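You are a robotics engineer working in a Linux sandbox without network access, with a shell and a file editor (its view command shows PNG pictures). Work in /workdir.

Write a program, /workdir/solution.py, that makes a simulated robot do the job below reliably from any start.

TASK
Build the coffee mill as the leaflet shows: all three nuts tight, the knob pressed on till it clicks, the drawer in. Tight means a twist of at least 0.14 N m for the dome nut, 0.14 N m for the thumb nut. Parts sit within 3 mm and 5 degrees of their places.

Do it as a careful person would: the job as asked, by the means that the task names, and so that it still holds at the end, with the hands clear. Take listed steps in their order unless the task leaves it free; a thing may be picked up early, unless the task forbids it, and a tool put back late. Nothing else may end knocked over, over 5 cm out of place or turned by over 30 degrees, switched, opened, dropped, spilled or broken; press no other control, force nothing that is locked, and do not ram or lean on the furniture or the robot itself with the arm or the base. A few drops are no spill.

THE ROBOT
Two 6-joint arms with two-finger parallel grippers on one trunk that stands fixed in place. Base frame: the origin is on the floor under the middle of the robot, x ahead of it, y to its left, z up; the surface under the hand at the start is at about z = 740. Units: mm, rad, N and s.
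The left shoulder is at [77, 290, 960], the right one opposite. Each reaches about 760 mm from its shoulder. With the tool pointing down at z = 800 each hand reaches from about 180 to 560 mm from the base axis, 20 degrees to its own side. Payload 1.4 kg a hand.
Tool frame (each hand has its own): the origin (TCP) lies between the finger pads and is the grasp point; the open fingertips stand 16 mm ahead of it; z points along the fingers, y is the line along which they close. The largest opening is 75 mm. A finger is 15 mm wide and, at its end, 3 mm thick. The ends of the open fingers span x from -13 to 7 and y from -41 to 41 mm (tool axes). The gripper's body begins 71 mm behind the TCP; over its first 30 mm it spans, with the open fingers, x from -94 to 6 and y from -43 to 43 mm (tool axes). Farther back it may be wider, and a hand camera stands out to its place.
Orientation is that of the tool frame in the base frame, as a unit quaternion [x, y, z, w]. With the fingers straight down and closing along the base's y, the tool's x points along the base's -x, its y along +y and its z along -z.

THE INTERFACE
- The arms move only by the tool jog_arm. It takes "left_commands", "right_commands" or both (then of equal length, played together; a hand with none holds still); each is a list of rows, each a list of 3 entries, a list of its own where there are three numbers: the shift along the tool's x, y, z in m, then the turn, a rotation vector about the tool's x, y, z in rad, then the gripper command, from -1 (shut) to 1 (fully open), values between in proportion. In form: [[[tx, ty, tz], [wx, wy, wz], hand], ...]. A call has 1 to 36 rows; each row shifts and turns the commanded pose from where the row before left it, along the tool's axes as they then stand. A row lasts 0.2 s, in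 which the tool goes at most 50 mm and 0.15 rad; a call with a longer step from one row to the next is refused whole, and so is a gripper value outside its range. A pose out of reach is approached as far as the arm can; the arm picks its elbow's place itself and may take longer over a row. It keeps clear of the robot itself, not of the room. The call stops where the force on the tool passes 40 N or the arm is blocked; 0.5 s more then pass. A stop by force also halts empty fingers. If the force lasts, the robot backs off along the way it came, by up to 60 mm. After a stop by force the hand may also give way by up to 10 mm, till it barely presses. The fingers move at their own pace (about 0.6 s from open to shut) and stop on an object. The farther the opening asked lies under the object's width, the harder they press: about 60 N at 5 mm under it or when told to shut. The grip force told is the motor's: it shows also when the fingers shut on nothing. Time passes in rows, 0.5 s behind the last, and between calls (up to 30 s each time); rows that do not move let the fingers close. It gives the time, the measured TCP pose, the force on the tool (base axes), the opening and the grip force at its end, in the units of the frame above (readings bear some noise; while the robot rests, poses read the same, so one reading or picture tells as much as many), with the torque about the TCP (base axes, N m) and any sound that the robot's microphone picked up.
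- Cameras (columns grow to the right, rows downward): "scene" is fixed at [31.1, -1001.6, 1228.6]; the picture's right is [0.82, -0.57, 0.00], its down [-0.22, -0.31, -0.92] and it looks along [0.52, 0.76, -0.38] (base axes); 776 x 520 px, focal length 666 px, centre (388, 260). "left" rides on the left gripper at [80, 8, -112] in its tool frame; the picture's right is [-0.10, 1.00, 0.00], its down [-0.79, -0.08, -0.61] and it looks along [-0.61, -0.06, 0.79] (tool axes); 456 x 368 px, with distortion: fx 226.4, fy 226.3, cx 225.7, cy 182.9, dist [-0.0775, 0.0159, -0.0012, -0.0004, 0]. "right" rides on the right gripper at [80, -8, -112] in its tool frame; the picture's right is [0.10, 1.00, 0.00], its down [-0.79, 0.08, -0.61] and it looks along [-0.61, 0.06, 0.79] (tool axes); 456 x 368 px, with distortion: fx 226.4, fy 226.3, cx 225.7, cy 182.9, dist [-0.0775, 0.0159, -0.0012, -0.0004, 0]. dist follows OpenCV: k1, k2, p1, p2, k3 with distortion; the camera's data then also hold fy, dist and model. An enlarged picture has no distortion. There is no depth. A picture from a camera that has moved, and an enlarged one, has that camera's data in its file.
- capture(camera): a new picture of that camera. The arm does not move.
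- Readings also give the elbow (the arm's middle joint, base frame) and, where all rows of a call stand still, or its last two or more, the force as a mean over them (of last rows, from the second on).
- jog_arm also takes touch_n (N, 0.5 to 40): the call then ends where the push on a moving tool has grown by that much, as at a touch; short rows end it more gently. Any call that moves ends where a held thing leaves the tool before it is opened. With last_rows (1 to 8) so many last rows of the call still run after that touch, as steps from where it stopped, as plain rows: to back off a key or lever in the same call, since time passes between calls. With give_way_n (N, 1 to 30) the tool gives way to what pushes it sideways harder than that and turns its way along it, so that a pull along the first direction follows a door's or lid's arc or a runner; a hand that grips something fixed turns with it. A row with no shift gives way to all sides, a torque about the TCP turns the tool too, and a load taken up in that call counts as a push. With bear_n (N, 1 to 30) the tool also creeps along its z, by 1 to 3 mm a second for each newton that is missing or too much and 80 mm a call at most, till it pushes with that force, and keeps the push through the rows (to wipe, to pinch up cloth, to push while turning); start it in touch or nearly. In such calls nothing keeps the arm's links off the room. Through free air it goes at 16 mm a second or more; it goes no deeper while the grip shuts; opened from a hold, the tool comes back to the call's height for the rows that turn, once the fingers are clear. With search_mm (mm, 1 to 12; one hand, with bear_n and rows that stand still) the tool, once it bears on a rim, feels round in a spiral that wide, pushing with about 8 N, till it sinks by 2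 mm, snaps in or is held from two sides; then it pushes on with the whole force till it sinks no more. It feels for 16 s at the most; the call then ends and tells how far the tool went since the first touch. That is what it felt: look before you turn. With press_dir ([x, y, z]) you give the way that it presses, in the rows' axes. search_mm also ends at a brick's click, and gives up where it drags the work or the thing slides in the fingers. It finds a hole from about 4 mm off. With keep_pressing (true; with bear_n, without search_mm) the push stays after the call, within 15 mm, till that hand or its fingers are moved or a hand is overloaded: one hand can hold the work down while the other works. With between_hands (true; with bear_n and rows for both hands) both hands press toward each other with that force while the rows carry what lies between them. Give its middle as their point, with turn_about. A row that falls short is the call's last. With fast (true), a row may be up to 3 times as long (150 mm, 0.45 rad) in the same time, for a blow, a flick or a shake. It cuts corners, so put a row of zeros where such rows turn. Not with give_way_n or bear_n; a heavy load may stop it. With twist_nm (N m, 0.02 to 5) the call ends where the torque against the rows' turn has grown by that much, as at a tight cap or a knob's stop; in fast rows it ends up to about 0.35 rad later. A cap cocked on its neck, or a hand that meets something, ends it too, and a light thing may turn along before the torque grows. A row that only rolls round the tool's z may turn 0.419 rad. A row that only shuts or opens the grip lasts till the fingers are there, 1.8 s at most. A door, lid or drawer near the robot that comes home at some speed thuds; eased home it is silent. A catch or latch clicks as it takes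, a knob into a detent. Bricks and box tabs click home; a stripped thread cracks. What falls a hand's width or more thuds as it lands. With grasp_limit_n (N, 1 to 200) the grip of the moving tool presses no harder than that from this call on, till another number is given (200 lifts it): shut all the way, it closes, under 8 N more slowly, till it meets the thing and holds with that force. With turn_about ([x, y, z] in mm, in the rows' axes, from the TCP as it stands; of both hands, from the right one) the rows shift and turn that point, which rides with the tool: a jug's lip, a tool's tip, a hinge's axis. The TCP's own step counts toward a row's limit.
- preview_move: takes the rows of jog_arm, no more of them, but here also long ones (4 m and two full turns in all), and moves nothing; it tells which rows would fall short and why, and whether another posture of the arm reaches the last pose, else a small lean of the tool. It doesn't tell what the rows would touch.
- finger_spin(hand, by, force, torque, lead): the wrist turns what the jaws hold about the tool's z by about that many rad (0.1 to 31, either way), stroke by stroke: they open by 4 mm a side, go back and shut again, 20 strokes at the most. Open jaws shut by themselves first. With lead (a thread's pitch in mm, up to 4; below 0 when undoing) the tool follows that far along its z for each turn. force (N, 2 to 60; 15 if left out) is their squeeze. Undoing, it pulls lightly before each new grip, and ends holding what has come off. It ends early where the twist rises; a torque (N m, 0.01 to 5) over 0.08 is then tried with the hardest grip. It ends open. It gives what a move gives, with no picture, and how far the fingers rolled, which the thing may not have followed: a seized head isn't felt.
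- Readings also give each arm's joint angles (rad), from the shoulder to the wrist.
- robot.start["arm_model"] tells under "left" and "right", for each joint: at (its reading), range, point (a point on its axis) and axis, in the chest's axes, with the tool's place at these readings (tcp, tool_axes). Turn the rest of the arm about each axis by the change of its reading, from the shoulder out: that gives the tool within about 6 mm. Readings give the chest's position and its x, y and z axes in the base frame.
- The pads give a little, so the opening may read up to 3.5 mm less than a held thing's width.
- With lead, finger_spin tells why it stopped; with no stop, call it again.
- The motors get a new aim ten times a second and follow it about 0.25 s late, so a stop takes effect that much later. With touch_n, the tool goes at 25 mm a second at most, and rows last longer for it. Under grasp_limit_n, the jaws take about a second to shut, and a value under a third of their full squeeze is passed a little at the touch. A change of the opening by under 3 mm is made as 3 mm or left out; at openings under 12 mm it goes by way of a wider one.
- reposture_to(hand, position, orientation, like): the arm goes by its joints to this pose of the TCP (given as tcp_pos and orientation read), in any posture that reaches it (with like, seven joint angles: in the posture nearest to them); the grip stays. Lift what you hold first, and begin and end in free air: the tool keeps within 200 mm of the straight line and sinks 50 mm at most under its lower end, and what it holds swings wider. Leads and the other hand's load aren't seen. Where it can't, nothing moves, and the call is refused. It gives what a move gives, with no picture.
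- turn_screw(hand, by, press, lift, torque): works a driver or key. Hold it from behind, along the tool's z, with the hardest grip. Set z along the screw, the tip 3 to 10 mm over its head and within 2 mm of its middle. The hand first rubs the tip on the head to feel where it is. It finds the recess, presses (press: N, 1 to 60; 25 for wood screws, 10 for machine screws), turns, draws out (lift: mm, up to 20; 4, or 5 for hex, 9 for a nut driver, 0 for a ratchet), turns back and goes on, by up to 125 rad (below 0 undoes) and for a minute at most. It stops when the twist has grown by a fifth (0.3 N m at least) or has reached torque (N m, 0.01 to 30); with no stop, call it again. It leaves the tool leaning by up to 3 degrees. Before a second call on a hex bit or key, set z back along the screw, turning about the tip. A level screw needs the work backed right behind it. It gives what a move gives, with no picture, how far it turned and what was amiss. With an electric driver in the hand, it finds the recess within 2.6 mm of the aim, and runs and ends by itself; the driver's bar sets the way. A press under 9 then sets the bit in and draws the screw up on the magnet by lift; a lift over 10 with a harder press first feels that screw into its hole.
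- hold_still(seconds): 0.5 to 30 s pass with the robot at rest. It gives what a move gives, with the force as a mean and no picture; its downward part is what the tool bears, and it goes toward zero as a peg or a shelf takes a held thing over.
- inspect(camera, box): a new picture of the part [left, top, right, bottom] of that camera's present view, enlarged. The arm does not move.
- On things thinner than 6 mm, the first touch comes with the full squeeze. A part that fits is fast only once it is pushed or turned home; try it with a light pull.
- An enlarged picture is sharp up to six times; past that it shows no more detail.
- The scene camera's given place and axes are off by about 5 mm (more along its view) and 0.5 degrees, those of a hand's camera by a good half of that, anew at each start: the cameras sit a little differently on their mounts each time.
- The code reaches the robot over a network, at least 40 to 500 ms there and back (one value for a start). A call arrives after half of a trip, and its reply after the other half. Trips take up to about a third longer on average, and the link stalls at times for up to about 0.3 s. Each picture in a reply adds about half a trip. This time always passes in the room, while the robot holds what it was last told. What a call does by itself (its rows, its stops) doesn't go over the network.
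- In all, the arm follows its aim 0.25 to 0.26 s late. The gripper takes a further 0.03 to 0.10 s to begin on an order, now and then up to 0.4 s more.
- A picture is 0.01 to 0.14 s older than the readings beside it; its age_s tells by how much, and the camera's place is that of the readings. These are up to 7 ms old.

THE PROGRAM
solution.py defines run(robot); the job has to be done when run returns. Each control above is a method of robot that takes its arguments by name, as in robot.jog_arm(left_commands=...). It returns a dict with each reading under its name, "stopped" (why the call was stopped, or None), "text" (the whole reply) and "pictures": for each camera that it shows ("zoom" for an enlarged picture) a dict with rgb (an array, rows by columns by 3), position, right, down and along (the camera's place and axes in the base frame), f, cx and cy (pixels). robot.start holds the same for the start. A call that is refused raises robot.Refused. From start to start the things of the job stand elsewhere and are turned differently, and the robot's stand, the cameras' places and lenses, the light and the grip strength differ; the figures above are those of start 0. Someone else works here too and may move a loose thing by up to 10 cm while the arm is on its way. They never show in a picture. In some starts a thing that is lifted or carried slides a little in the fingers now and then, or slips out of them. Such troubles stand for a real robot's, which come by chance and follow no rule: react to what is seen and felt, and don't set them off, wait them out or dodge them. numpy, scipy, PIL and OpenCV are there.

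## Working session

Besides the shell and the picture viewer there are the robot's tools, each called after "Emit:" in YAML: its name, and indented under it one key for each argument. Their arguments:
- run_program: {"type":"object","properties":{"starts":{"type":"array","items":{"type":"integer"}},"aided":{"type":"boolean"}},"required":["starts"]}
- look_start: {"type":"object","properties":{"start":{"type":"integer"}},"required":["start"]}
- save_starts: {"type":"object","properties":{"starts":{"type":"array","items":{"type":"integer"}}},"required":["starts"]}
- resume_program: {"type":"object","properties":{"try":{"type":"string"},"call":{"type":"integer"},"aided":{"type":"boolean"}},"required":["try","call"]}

Start 0 reads:
time: 0.0
left_tcp_pos: [304.1, 131.2, 995.2]
left_orientation: [0.009, 1.0, -0.008, -0.002]
left_wrist_force: [-0.4, -0.7, 0.2]
left_wrist_torque: [0.03, -0.02, -0.01]
left_grip_width: 75.0
left_grasp_force: 0.1
left_joint angles: [0.524, 0.237, 0.0, 1.499, 1.4, 1.555, 0.508]
left_elbow: [131.0, 259.0, 1217.1]
right_tcp_pos: [296.0, -148.1, 994.0]
right_orientation: [-0.007, 1.0, 0.006, -0.004]
right_wrist_force: [-0.5, 0.1, -0.6]
right_wrist_torque: [0.02, -0.03, -0.01]
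right_grip_width: 75.0
right_grasp_force: 0.0
right_joint angles: [0.49, 0.182, 0.0, 1.574, 1.388, 1.557, 0.476]
right_elbow: [119.0, -268.1, 1219.9]
chest position: [0.0, -0.1, 960.0]
chest axes: [[1.0, 0.0, 0.0], [0.0, 1.0, 0.0], [0.0, 0.0, 1.0]]
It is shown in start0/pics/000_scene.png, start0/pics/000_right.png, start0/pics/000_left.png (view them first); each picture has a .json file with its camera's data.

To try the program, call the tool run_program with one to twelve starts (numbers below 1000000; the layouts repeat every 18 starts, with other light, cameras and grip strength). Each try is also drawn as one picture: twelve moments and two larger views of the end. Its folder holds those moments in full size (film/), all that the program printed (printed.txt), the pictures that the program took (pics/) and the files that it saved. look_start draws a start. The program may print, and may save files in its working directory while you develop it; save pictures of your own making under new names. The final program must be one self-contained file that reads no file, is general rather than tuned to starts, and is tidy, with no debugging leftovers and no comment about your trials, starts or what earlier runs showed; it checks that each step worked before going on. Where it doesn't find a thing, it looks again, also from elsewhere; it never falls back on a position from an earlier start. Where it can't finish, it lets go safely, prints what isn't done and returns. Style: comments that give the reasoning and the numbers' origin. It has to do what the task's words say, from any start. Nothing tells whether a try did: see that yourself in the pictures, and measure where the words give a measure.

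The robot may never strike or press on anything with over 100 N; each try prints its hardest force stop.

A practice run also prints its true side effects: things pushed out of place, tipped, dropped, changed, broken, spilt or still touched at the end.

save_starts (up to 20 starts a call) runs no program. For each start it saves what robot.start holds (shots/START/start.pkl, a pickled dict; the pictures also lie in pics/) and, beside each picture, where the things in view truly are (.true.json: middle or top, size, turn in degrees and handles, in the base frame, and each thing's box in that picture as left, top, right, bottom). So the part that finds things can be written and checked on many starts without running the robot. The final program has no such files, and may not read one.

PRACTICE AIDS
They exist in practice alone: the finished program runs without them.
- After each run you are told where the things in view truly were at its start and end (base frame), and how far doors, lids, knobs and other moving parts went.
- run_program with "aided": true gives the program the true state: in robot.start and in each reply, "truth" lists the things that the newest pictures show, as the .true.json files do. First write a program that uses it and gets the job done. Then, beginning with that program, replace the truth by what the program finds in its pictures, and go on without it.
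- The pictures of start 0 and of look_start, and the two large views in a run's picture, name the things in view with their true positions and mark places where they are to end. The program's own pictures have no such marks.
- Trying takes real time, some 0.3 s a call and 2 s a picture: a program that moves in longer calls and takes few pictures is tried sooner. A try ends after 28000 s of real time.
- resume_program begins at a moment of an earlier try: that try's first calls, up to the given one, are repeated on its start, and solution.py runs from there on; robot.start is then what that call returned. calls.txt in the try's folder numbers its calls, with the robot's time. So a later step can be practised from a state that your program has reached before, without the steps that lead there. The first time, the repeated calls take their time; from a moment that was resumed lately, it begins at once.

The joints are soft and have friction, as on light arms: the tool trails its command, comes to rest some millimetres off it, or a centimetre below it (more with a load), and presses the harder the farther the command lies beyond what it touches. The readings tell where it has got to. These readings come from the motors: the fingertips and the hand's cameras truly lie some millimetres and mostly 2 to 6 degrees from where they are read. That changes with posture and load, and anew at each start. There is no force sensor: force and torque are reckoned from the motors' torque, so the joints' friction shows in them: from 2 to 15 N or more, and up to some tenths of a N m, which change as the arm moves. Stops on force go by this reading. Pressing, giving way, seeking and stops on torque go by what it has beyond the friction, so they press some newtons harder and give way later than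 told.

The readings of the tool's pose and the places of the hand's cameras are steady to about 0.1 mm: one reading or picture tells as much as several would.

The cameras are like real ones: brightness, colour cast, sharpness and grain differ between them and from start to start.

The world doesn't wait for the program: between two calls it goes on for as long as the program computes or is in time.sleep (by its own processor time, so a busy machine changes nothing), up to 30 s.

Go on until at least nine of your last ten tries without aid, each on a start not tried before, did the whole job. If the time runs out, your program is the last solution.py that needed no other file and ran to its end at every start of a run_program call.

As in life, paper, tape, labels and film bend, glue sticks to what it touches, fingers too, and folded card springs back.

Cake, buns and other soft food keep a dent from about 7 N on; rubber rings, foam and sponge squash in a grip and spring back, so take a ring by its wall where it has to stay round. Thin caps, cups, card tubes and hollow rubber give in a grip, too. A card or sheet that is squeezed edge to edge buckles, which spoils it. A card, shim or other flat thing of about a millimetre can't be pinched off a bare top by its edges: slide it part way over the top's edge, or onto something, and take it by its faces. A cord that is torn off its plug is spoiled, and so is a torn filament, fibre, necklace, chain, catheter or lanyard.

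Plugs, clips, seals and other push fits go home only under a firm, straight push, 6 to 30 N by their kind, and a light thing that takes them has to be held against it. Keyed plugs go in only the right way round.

```bash
cd /workdir; ls -laR . | head -60; cat start0/pics/*.json; nproc; free -g; python3 -V; pip list 2>/dev/null
```

```text
.:
total 16
drwxr-xr-x  4 agent agent 4096 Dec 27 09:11 .
drwxr-xr-x 22 root  root  4096 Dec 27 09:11 ..
drwxr-xr-x  2 agent agent 4096 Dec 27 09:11 pics
drwxr-xr-x  3 agent agent 4096 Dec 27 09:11 start0

./pics:
total 8
drwxr-xr-x 2 agent agent 4096 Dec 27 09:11 .
drwxr-xr-x 4 agent agent 4096 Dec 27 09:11 ..

./start0:
total 12
drwxr-xr-x 3 agent agent 4096 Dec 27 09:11 .
drwxr-xr-x 4 agent agent 4096 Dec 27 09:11 ..
drwxr-xr-x 2 agent agent 4096 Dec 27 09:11 pics

./start0/pics:
total 1128
drwxr-xr-x 2 agent agent   4096 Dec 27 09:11 .
drwxr-xr-x 3 agent agent   4096 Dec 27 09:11 ..
-rw-r--r-- 1 agent agent    277 Jan  1  1970 000_left.json
-rw-r--r-- 1 agent agent 281622 Jan  1  1970 000_left.png
-rw-r--r-- 1 agent agent    277 Jan  1  1970 000_right.json
-rw-r--r-- 1 agent agent 243369 Jan  1  1970 000_right.png
-rw-r--r-- 1 agent agent    196 Jan  1  1970 000_scene.json
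-rw-r--r-- 1 agent agent 602568 Jan  1  1970 000_scene.png
{"position": [224.9, 141.1, 1106.7], "right": [0.114, 0.9933, -0.0166], "down": [0.7877, -0.0802, 0.6109], "along": [0.6055, -0.0828, -0.7916], "f": 226.4, "cx": 225.7, "cy": 182.9, "fy": 226.3, "dist": [-0.0775, 0.0159, -0.0012, -0.0004, 0], "model": "radial", "age_s": 0.093}{"position": [216.2, -157.6, 1106.3], "right": [-0.1121, 0.9936, 0.0127], "down": [0.7908, 0.0814, 0.6067], "along": [0.6017, 0.0781, -0.7949], "f": 226.4, "cx": 225.7, "cy": 182.9, "fy": 226.3, "dist": [-0.0775, 0.0159, -0.0012, -0.0004, 0], "model": "radial", "age_s": 0.082}{"position": [31.1, -1001.6, 1228.6], "right": [0.8243, -0.5662, 0.0], "down": [-0.216, -0.3145, -0.9244], "along": [0.5234, 0.7619, -0.3815], "f": 666.2, "cx": 388.0, "cy": 260.0, "age_s": 0.104}2
               total        used        free      shared  buff/cache   available
Mem:               3           0           3           0           0           3
Swap:              0           0           0
Python 3.13.15
```

View /workdir/start0/pics/000_scene.png

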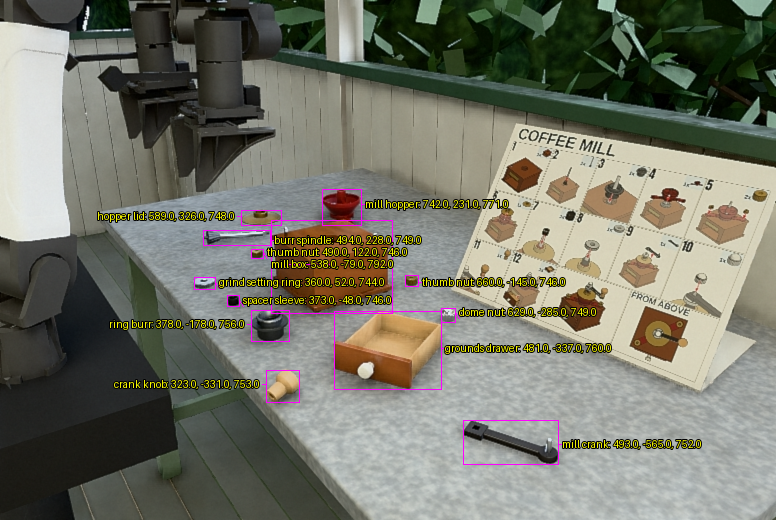

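View /workdir/start0/pics/000_right.png

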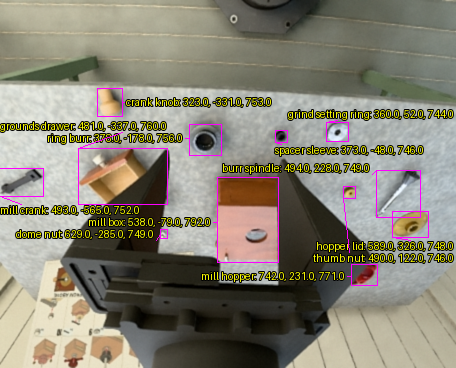

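View /workdir/start0/pics/000_left.png

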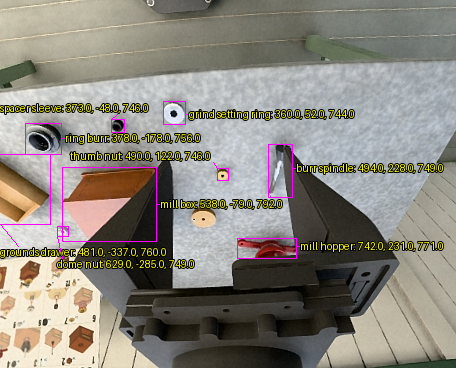

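Emit:
save_starts:
  starts: [0,1,2,3,4,5,6,7,8,9,10,11,12,13,14,15,16,17]

```text
shots/0: start.pkl, pics/000_scene.true.json, pics/000_right.true.json, pics/000_left.true.json
shots/1: start.pkl, pics/000_scene.true.json, pics/000_right.true.json, pics/000_left.true.json
shots/2: start.pkl, pics/000_scene.true.json, pics/000_right.true.json, pics/000_left.true.json
shots/3: start.pkl, pics/000_scene.true.json, pics/000_right.true.json, pics/000_left.true.json
shots/4: start.pkl, pics/000_scene.true.json, pics/000_right.true.json, pics/000_left.true.json
shots/5: start.pkl, pics/000_scene.true.json, pics/000_right.true.json, pics/000_left.true.json
shots/6: start.pkl, pics/000_scene.true.json, pics/000_right.true.json, pics/000_left.true.json
shots/7: start.pkl, pics/000_scene.true.json, pics/000_right.true.json, pics/000_left.true.json
shots/8: start.pkl, pics/000_scene.true.json, pics/000_right.true.json, pics/000_left.true.json
shots/9: start.pkl, pics/000_scene.true.json, pics/000_right.true.json, pics/000_left.true.json
shots/10: start.pkl, pics/000_scene.true.json, pics/000_right.true.json, pics/000_left.true.json
shots/11: start.pkl, pics/000_scene.true.json, pics/000_right.true.json, pics/000_left.true.json
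shots/12: start.pkl, pics/000_scene.true.json, pics/000_right.true.json, pics/000_left.true.json
shots/13: start.pkl, pics/000_scene.true.json, pics/000_right.true.json, pics/000_left.true.json
shots/14: start.pkl, pics/000_scene.true.json, pics/000_right.true.json, pics/000_left.true.json
shots/15: start.pkl, pics/000_scene.true.json, pics/000_right.true.json, pics/000_left.true.json
shots/16: start.pkl, pics/000_scene.true.json, pics/000_right.true.json, pics/000_left.true.json
shots/17: start.pkl, pics/000_scene.true.json, pics/000_right.true.json, pics/000_left.true.json
```

```bash
cd /workdir; cat > solution.py <<'E'
import numpy as np
from PIL import Image
def run(robot):
    s=robot.start
    print({k:(v if k!='pictures' else list(v)) for k,v in s.items()})
    for i,b in enumerate([[460,110,776,400],[490,130,620,230],[590,150,720,250],[660,160,776,260],[470,190,600,290],[570,210,700,310],[650,230,776,330],[460,240,590,340],[540,260,670,360],[610,285,720,385]]):
        r=robot.inspect(camera='scene',box=b)
        print(r['text'], r['pictures']['zoom']['rgb'].shape)
E
python3 -c "import numpy, scipy, cv2, PIL; print(numpy.__version__, scipy.__version__, cv2.__version__, PIL.__version__)"; python3 -c "import matplotlib" ; python3 -c "import numba"; python3 -c "import torch"; python3 -c "import sklearn"; which gcc g++ cc
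```

```text
2.3.5 1.16.1 4.12.0 12.3.0Traceback (most recent call last):
  File "<string>", line 1, in <module>
    import matplotlib
ModuleNotFoundError: No module named 'matplotlib'
Traceback (most recent call last):
  File "<string>", line 1, in <module>
    import numba
ModuleNotFoundError: No module named 'numba'
Traceback (most recent call last):
  File "<string>", line 1, in <module>
    import torch
ModuleNotFoundError: No module named 'torch'
Traceback (most recent call last):
  File "<string>", line 1, in <module>
    import sklearn
ModuleNotFoundError: No module named 'sklearn'
which: no gcc in (/usr/local/sbin:/usr/local/bin:/usr/sbin:/usr/bin:/sbin:/bin)
which: no g++ in (/usr/local/sbin:/usr/local/bin:/usr/sbin:/usr/bin:/sbin:/bin)
which: no cc in (/usr/local/sbin:/usr/local/bin:/usr/sbin:/usr/bin:/sbin:/bin)
```

Emit:
run_program:
  starts: [0]
  aided: true

```text
start 0: the program ran to its end; ended at 3 s after 10 calls; force stops 0; side effects: none; picture: runs/002_start0/film.png
truly, at the start (base frame, mm): mill box middle [538.0, -79.0, 792.0], turned 91.0 degrees; burr spindle middle [494.0, 228.0, 749.0], turned 84.0 degrees; ring burr middle [378.0, -178.0, 756.0], turned -130.0 degrees; mill hopper middle [742.0, 231.0, 771.0], turned -108.0 degrees; hopper lid middle [589.0, 326.0, 748.0], turned -144.0 degrees; spacer sleeve middle [373.0, -48.0, 746.0], turned 115.0 degrees; grind setting ring middle [360.0, 52.0, 744.0], turned -106.0 degrees; mill crank middle [493.0, -565.0, 752.0], turned -64.0 degrees; grounds drawer middle [481.0, -337.0, 760.0], turned -61.0 degrees; thumb nut middle [490.0, 122.0, 746.0], turned 54.0 degrees; thumb nut middle [660.0, -145.0, 746.0], turned -100.0 degrees; dome nut middle [629.0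, -285.0, 749.0], turned -88.0 degrees; crank knob middle [323.0, -331.0, 753.0], turned -163.0 degrees
truly, at the end (base frame, mm): mill box middle [538.0, -79.0, 792.0], turned 91.0 degrees; burr spindle middle [494.0, 228.0, 749.0], turned 84.0 degrees; ring burr middle [378.0, -178.0, 756.0], turned -130.0 degrees; mill hopper middle [742.0, 231.0, 771.0], turned -108.0 degrees; hopper lid middle [589.0, 326.0, 748.0], turned -144.0 degrees; spacer sleeve middle [373.0, -48.0, 746.0], turned 115.0 degrees; grind setting ring middle [360.0, 52.0, 744.0], turned -106.0 degrees; mill crank middle [493.0, -565.0, 752.0], turned -64.0 degrees; grounds drawer middle [481.0, -337.0, 760.0], turned -61.0 degrees; thumb nut middle [490.0, 122.0, 746.0], turned 54.0 degrees; thumb nut middle [660.0, -145.0, 746.0], turned -100.0 degrees; dome nut middle [629.0, -285.0, 749.0], turned -88.0 degrees; crank knob middle [323.0, -331.0, 753.0], turned -163.0 degrees
, 12.0], 'yaw': -100.0, 'tilt': 0, 'foot_top_z': [740.0, 752.0]}, {'name': 'dome nut', 'centre': [629.0, -285.0, 749.0], 'size': [21.0, 21.0, 18.0], 'yaw': -88.0, 'tilt': 0, 'foot_top_z': [740.0, 758.0]}, {'name': 'crank knob', 'centre': [323.0, -331.0, 753.0], 'size': [30.0, 30.0, 39.0], 'yaw': -163.0, 'tilt': 76, 'foot_top_z': [734.0, 773.0]}], 'pictures': ['scene', 'right', 'left'], 'arm_model': {'left': {'at': [0.52377, 0.23649, 0.0, 1.49994, 1.40045, 1.55474, 0.50702], 'range': [[-2.58309, 3.01942], [-1.53589, 2.05949], [0.0, 0.0], [0.03491, 3.05433], [-1.53589, 1.53589], [0.03491, 3.10669], [-2.05949, 2.05949]], 'point': [[60.0, 300.0, -40.9], [77.3, 290.0, 0.0], [77.3, 290.0, 0.0], [130.9, 259.0, 256.6], [348.7, 133.2, 275.4], [383.2, 113.3, 201.6], [348.9, 132.5, 166.1]], 'axis': [[0.0, 0.0, -1.0], [0.5001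, 0.866, 0.0], [0.0, 0.0, 0.0], [0.5001, 0.866, 0.0], [0.5001, 0.866, 0.0], [0.866, -0.5001, 0.0046], [0.0041, 0.0162, 0.9999]], 'slides': [False, False, False, False, False, False, False], 'tcp': [304.3, 131.1, 35.3], 'tool_axes': [[-0.9999, 0.0167, 0.0038], [0.0166, 0.9997, -0.0163], [-0.0041, -0.0162, -0.9999]]}, 'right': {'at': [0.49114, 0.18082, 0.0, 1.57446, 1.38841, 1.55596, 0.4763], 'range': [[-2.58309, 3.01942], [-1.53589, 2.05949], [0.0, 0.0], [0.03491, 3.05433], [-1.53589, 1.53589], [0.03491, 3.10669], [-2.05949, 2.05949]], 'point': [[60.0, -300.0, -40.9], [77.6, -290.5, 0.0], [77.6, -290.5, 0.0], [119.5, -268.2, 259.7], [341.5, -149.4, 273.8], [376.3, -130.8, 199.7], [341.1, -149.0, 164.5]], 'axis': [[0.0, 0.0, 1.0], [-0.4717, 0.8818, 0.0], [0.0, 0.0, 0.0], [-0.4717, 0.8818, 0.0], [-0.4717, 0.8818, 0.0], [-0.8818, -0.4717, 0.002], [-0.0087, 0.0121, -0.9999]], 'slides': [False, False, False, False, False, False, False], 'tcp': [296.0, -148.1, 33.9], 'tool_axes': [[-0.9999, -0.0148, 0.0085], [-0.0147, 0.9998, 0.0122], [-0.0087, 0.0121, -0.9999]]}}}
1.79 times; it has an f, cx and cy of its own (520, 776, 3)
5.20 times; it has an f, cx and cy of its own (520, 776, 3)
5.20 times; it has an f, cx and cy of its own (520, 776, 3)
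5.20 times; it has an f, cx and cy of its own (520, 776, 3)
5.20 times; it has an f, cx and cy of its own (520, 776, 3)
5.20 times; it has an f, cx and cy of its own (520, 776, 3)
5.20 times; it has an f, cx and cy of its own (520, 776, 3)
5.20 times; it has an f, cx and cy of its own (520, 776, 3)
5.20 times; it has an f, cx and cy of its own (520, 776, 3)
5.20 times; it has an f, cx and cy of its own (520, 776, 3)
```

```bash
cd /workdir; ls -R runs | head -70; cat runs/002_start0/printed.txt | head -c 5000; cat shots/0/pics/000_scene.true.json
```

```text
runs:
002_start0

runs/002_start0:
calls.txt
film
film.png
pics
printed.txt
solution.py

runs/002_start0/film:
00_0s.png
01_0s.png
02_0s.png
03_0s.png
04_0s.png
05_0s.png
06_3s.png
07_3s.png
08_3s.png
09_3s.png
10_3s.png
11_3s.png

runs/002_start0/pics:
000_left.json
000_left.png
000_right.json
000_right.png
000_scene.json
000_scene.png
001_zoom.json
001_zoom.png
002_zoom.json
002_zoom.png
003_zoom.json
003_zoom.png
004_zoom.json
004_zoom.png
005_zoom.json
005_zoom.png
006_zoom.json
006_zoom.png
007_zoom.json
007_zoom.png
008_zoom.json
008_zoom.png
009_zoom.json
009_zoom.png
010_zoom.json
010_zoom.png
{'stopped': None, 'text': 'time: 0.0\nleft_tcp_pos: [304.1, 131.2, 995.2]\nleft_orientation: [0.009, 1.0, -0.008, -0.002]\nleft_wrist_force: [-0.4, -0.7, 0.2]\nleft_wrist_torque: [0.03, -0.02, -0.01]\nleft_grip_width: 75.0\nleft_grasp_force: 0.1\nleft_joint angles: [0.524, 0.237, 0.0, 1.499, 1.4, 1.555, 0.508]\nleft_elbow: [131.0, 259.0, 1217.1]\nright_tcp_pos: [296.0, -148.1, 994.0]\nright_orientation: [-0.007, 1.0, 0.006, -0.004]\nright_wrist_force: [-0.5, 0.1, -0.6]\nright_wrist_torque: [0.02, -0.03, -0.01]\nright_grip_width: 75.0\nright_grasp_force: 0.0\nright_joint angles: [0.49, 0.182, 0.0, 1.574, 1.388, 1.557,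 0.476]\nright_elbow: [119.0, -268.1, 1219.9]\nchest position: [0.0, -0.1, 960.0]\nchest axes: [[1.0, 0.0, 0.0], [0.0, 1.0, 0.0], [0.0, 0.0, 1.0]]', 'time': 0.0, 'left_tcp_pos': [304.1, 131.2, 995.2], 'left_orientation': [0.009, 1.0, -0.008, -0.002], 'left_wrist_force': [-0.4, -0.7, 0.2], 'left_wrist_torque': [0.03, -0.02, -0.01], 'left_grip_width': 75.0, 'left_grasp_force': 0.1, 'left_joint angles': [0.524, 0.237, 0.0, 1.499, 1.4, 1.555, 0.508], 'left_elbow': [131.0, 259.0, 1217.1], 'right_tcp_pos': [296.0, -148.1, 994.0], 'right_orientation': [-0.007, 1.0, 0.006, -0.004], 'right_wrist_force': [-0.5, 0.1, -0.6], 'right_wrist_torque': [0.02, -0.03, -0.01], 'right_grip_width': 75.0, 'right_grasp_force': 0.0, 'right_joint angles': [0.49, 0.182, 0.0, 1.574, 1.388, 1.557, 0.476], 'right_elbow': [119.0, -268.1, 1219.9], 'chest position': [0.0, -0.1, 960.0], 'chest axes': [[1.0, 0.0, 0.0], [0.0, 1.0, 0.0], [0.0, 0.0, 1.0]], 'truth': [{'name': 'mill box', 'centre': [538.0, -79.0, 792.0], 'size': [150.0, 150.0, 104.0], 'yaw': 91.0, 'tilt': 0, 'foot_top_z': [740.0, 844.0]}, {'name': 'burr spindle', 'centre': [494.0, 228.0, 749.0], 'size': [30.0, 30.0, 135.0], 'yaw': 84.0, 'tilt': 95, 'foot_top_z': [726.0, 773.0]}, {'name': 'ring burr', 'centre': [378.0, -178.0, 756.0], 'size': [54.0, 54.0, 33.0], 'yaw': -130.0, 'tilt': 0, 'foot_top_z': [740.0, 773.0]}, {'name': 'mill hopper', 'centre': [742.0, 231.0, 771.0], 'size': [177.0, 85.0, 63.0], 'yaw': -108.0, 'tilt': 0, 'foot_top_z': [740.0, 803.0]}, {'name': 'hopper lid', 'centre': [589.0, 326.0, 748.0], 'size': [88.0, 88.0, 16.0], 'yaw': -144.0, 'tilt': 0, 'foot_top_z': [740.0, 756.0]}, {'name': 'spacer sleeve', 'centre': [373.0, -48.0, 746.0], 'size': [18.0, 18.0, 12.0], 'yaw': 115.0, 'tilt': 0, 'foot_top_z': [740.0, 752.0]}, {'name':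 'grind setting ring', 'centre': [360.0, 52.0, 744.0], 'size': [33.0, 32.0, 8.0], 'yaw': -106.0, 'tilt': 0, 'foot_top_z': [740.0, 748.0]}, {'name': 'mill crank', 'centre': [493.0, -565.0, 752.0], 'size': [107.0, 22.0, 24.0], 'yaw': -64.0, 'tilt': 0, 'foot_top_z': [740.0, 764.0]}, {'name': 'grounds drawer', 'centre': [481.0, -337.0, 760.0], 'size': [112.0, 144.0, 41.0], 'yaw': -61.0, 'tilt': 0, 'foot_top_z': [740.0, 781.0]}, {'name': 'thumb nut', 'centre': [490.0, 122.0, 746.0], 'size': [21.0, 21.0, 12.0], 'yaw': 54.0, 'tilt': 0, 'foot_top_z': [740.0, 752.0]}, {'name': 'thumb nut', 'centre': [660.0, -145.0, 746.0], 'size': [21.0, 21.0, 12.0], 'yaw': -100.0, 'tilt': 0, 'foot_top_z': [740.0, 752.0]}, {'name': 'dome nut', 'centre': [629.0, -285.0, 749.0], 'size': [21.0, 21.0, 18.0], 'yaw': -88.0, 'tilt': 0, 'foot_top_z': [740.0, 758.0]}, {'name': 'crank knob', 'centre': [323.0, -331.0, 753.0], 'size': [30.0, 30.0, 39.0], 'yaw': -163.0, 'tilt': 76, 'foot_top_z': [734.0, 773.0]}], 'pictures': ['scene', 'right', 'left'], 'arm_model': {'left': {'at': [0.52377, 0.23649, 0.0, 1.49994, 1.40045, 1.55474, 0.50702], 'range': [[-2.58309, 3.01942], [-1.53589, 2.05949], [0.0, 0.0], [0.03491, 3.05433], [-1.53589, 1.53589], [0.03491, 3.10669], [-2.05949, 2.05949]], 'point': [[60.0, 300.0, -40.9], [77.3, 290.0, 0.0], [77.3, 290.0, 0.0], [130.9, 259.0, 256.6], [348.7, 133.2, 275.4], [383.2, 113.3, 201.6], [348.9, 132.5, 166.1]], 'axis': [[0.0, 0.0, -1.0], [0.5001, 0.866, 0.0], [0.0, 0.0, 0.0], [0.5001, 0.866, 0.0], [0.5001, 0.866, 0.0], [0.866, -0.5001, 0.0046], [0.0041, 0.0162, 0.9999]], 'slides': [False, False, False, False, False, False, False], 'tcp': [304.3, 131.1, 35.3], 'tool_axes': [[-0.9999, 0.0167, 0.0038], [0.0166, 0.9997, -0.0163], [-0.0041, -0.0162, -0.9999]]}, 'right': {'at': [0.49114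, 0.18082, 0.0, 1.57446, 1.38841, 1.55596, 0.4763], 'range': [[-2.58309, 3.01942], [-1.53589, 2.05949], [0.0, 0.0], [0.03491, 3.05433], [-1.53589, 1.53589], [0.03491, 3.10669], [-2.05949, 2.05949]], 'point': [[60.0, -300.0, -40.9], [77.6, -290.5, 0.0], [77.6, -290.5, 0.0], [119.5, -268.2, 259.7], [341.5, -149.4, 273.8], [376.3, -130.8, 199.7], [341.1, -149.0, 164.5]], 'axis': [[0.0, 0.0, 1.0], [-0.4717, 0.8818, 0.0], [0.0, 0.0, 0.0], [-0.4717, 0.8818, 0.0], [-0.4717, 0.8818, 0.0], [-0.8818, -0.4717, 0.002], [-0.0087, 0.0121, -0.9999]], 'slides': [False, False, False, False, False, False, False], 'tcp': [296.0, -148.1, 33.9], 'tool_axes': [[-0.9999, -0.0148, 0.0085], [-0.0147, 0.9998, 0.0122], [-0.0087, 0.0121, -0.9999]]}}}
1.79 times; it has an f, cx and cy{"time_s": 0.0, "things": [{"name": "mill box", "centre": [538.0, -79.0, 792.0], "size": [150.0, 150.0, 104.0], "yaw": 91.0, "tilt": 0, "foot_top_z": [740.0, 844.0], "box": [271, 220, 392, 313]}, {"name": "burr spindle", "centre": [494.0, 228.0, 749.0], "size": [30.0, 30.0, 135.0], "yaw": 84.0, "tilt": 95, "foot_top_z": [726.0, 773.0], "box": [203, 230, 270, 245]}, {"name": "ring burr", "centre": [378.0, -178.0, 756.0], "size": [54.0, 54.0, 33.0], "yaw": -130.0, "tilt": 0, "foot_top_z": [740.0, 773.0], "box": [251, 310, 289, 341]}, {"name": "mill hopper", "centre": [742.0, 231.0, 771.0], "size": [177.0, 85.0, 63.0], "yaw": -108.0, "tilt": 0, "foot_top_z": [740.0, 803.0], "box": [322, 189, 361, 225]}, {"name": "hopper lid", "centre": [589.0, 326.0, 748.0], "size": [88.0, 88.0, 16.0], "yaw": -144.0, "tilt": 0, "foot_top_z": [740.0, 756.0], "box": [241, 210, 281, 225]}, {"name": "spacer sleeve", "centre": [373.0, -48.0, 746.0], "size": [18.0, 18.0, 12.0], "yaw": 115.0, "tilt": 0, "foot_top_z": [740.0, 752.0], "box": [227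, 295, 239, 306]}, {"name": "grind setting ring", "centre": [360.0, 52.0, 744.0], "size": [33.0, 32.0, 8.0], "yaw": -106.0, "tilt": 0, "foot_top_z": [740.0, 748.0], "box": [194, 277, 215, 289]}, {"name": "mill crank", "centre": [493.0, -565.0, 752.0], "size": [107.0, 22.0, 24.0], "yaw": -64.0, "tilt": 0, "foot_top_z": [740.0, 764.0], "box": [463, 420, 558, 464]}, {"name": "grounds drawer", "centre": [481.0, -337.0, 760.0], "size": [112.0, 144.0, 41.0], "yaw": -61.0, "tilt": 0, "foot_top_z": [740.0, 781.0], "box": [334, 311, 441, 389]}, {"name": "thumb nut", "centre": [490.0, 122.0, 746.0], "size": [21.0, 21.0, 12.0], "yaw": 54.0, "tilt": 0, "foot_top_z": [740.0, 752.0], "box": [251, 249, 263, 258]}, {"name": "thumb nut", "centre": [660.0, -145.0, 746.0], "size": [21.0, 21.0, 12.0], "yaw": -100.0, "tilt": 0, "foot_top_z": [740.0, 752.0], "box": [405, 275, 418, 286]}, {"name": "dome nut", "centre": [629.0, -285.0, 749.0], "size": [21.0, 21.0, 18.0], "yaw": -88.0, "tilt": 0, "foot_top_z": [740.0, 758.0], "box": [441, 308, 455, 322]}, {"name": "crank knob", "centre": [323.0, -331.0, 753.0], "size": [30.0, 30.0, 39.0], "yaw": -163.0, "tilt": 76, "foot_top_z": [734.0, 773.0], "box": [266, 370, 299, 402]}]}
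```

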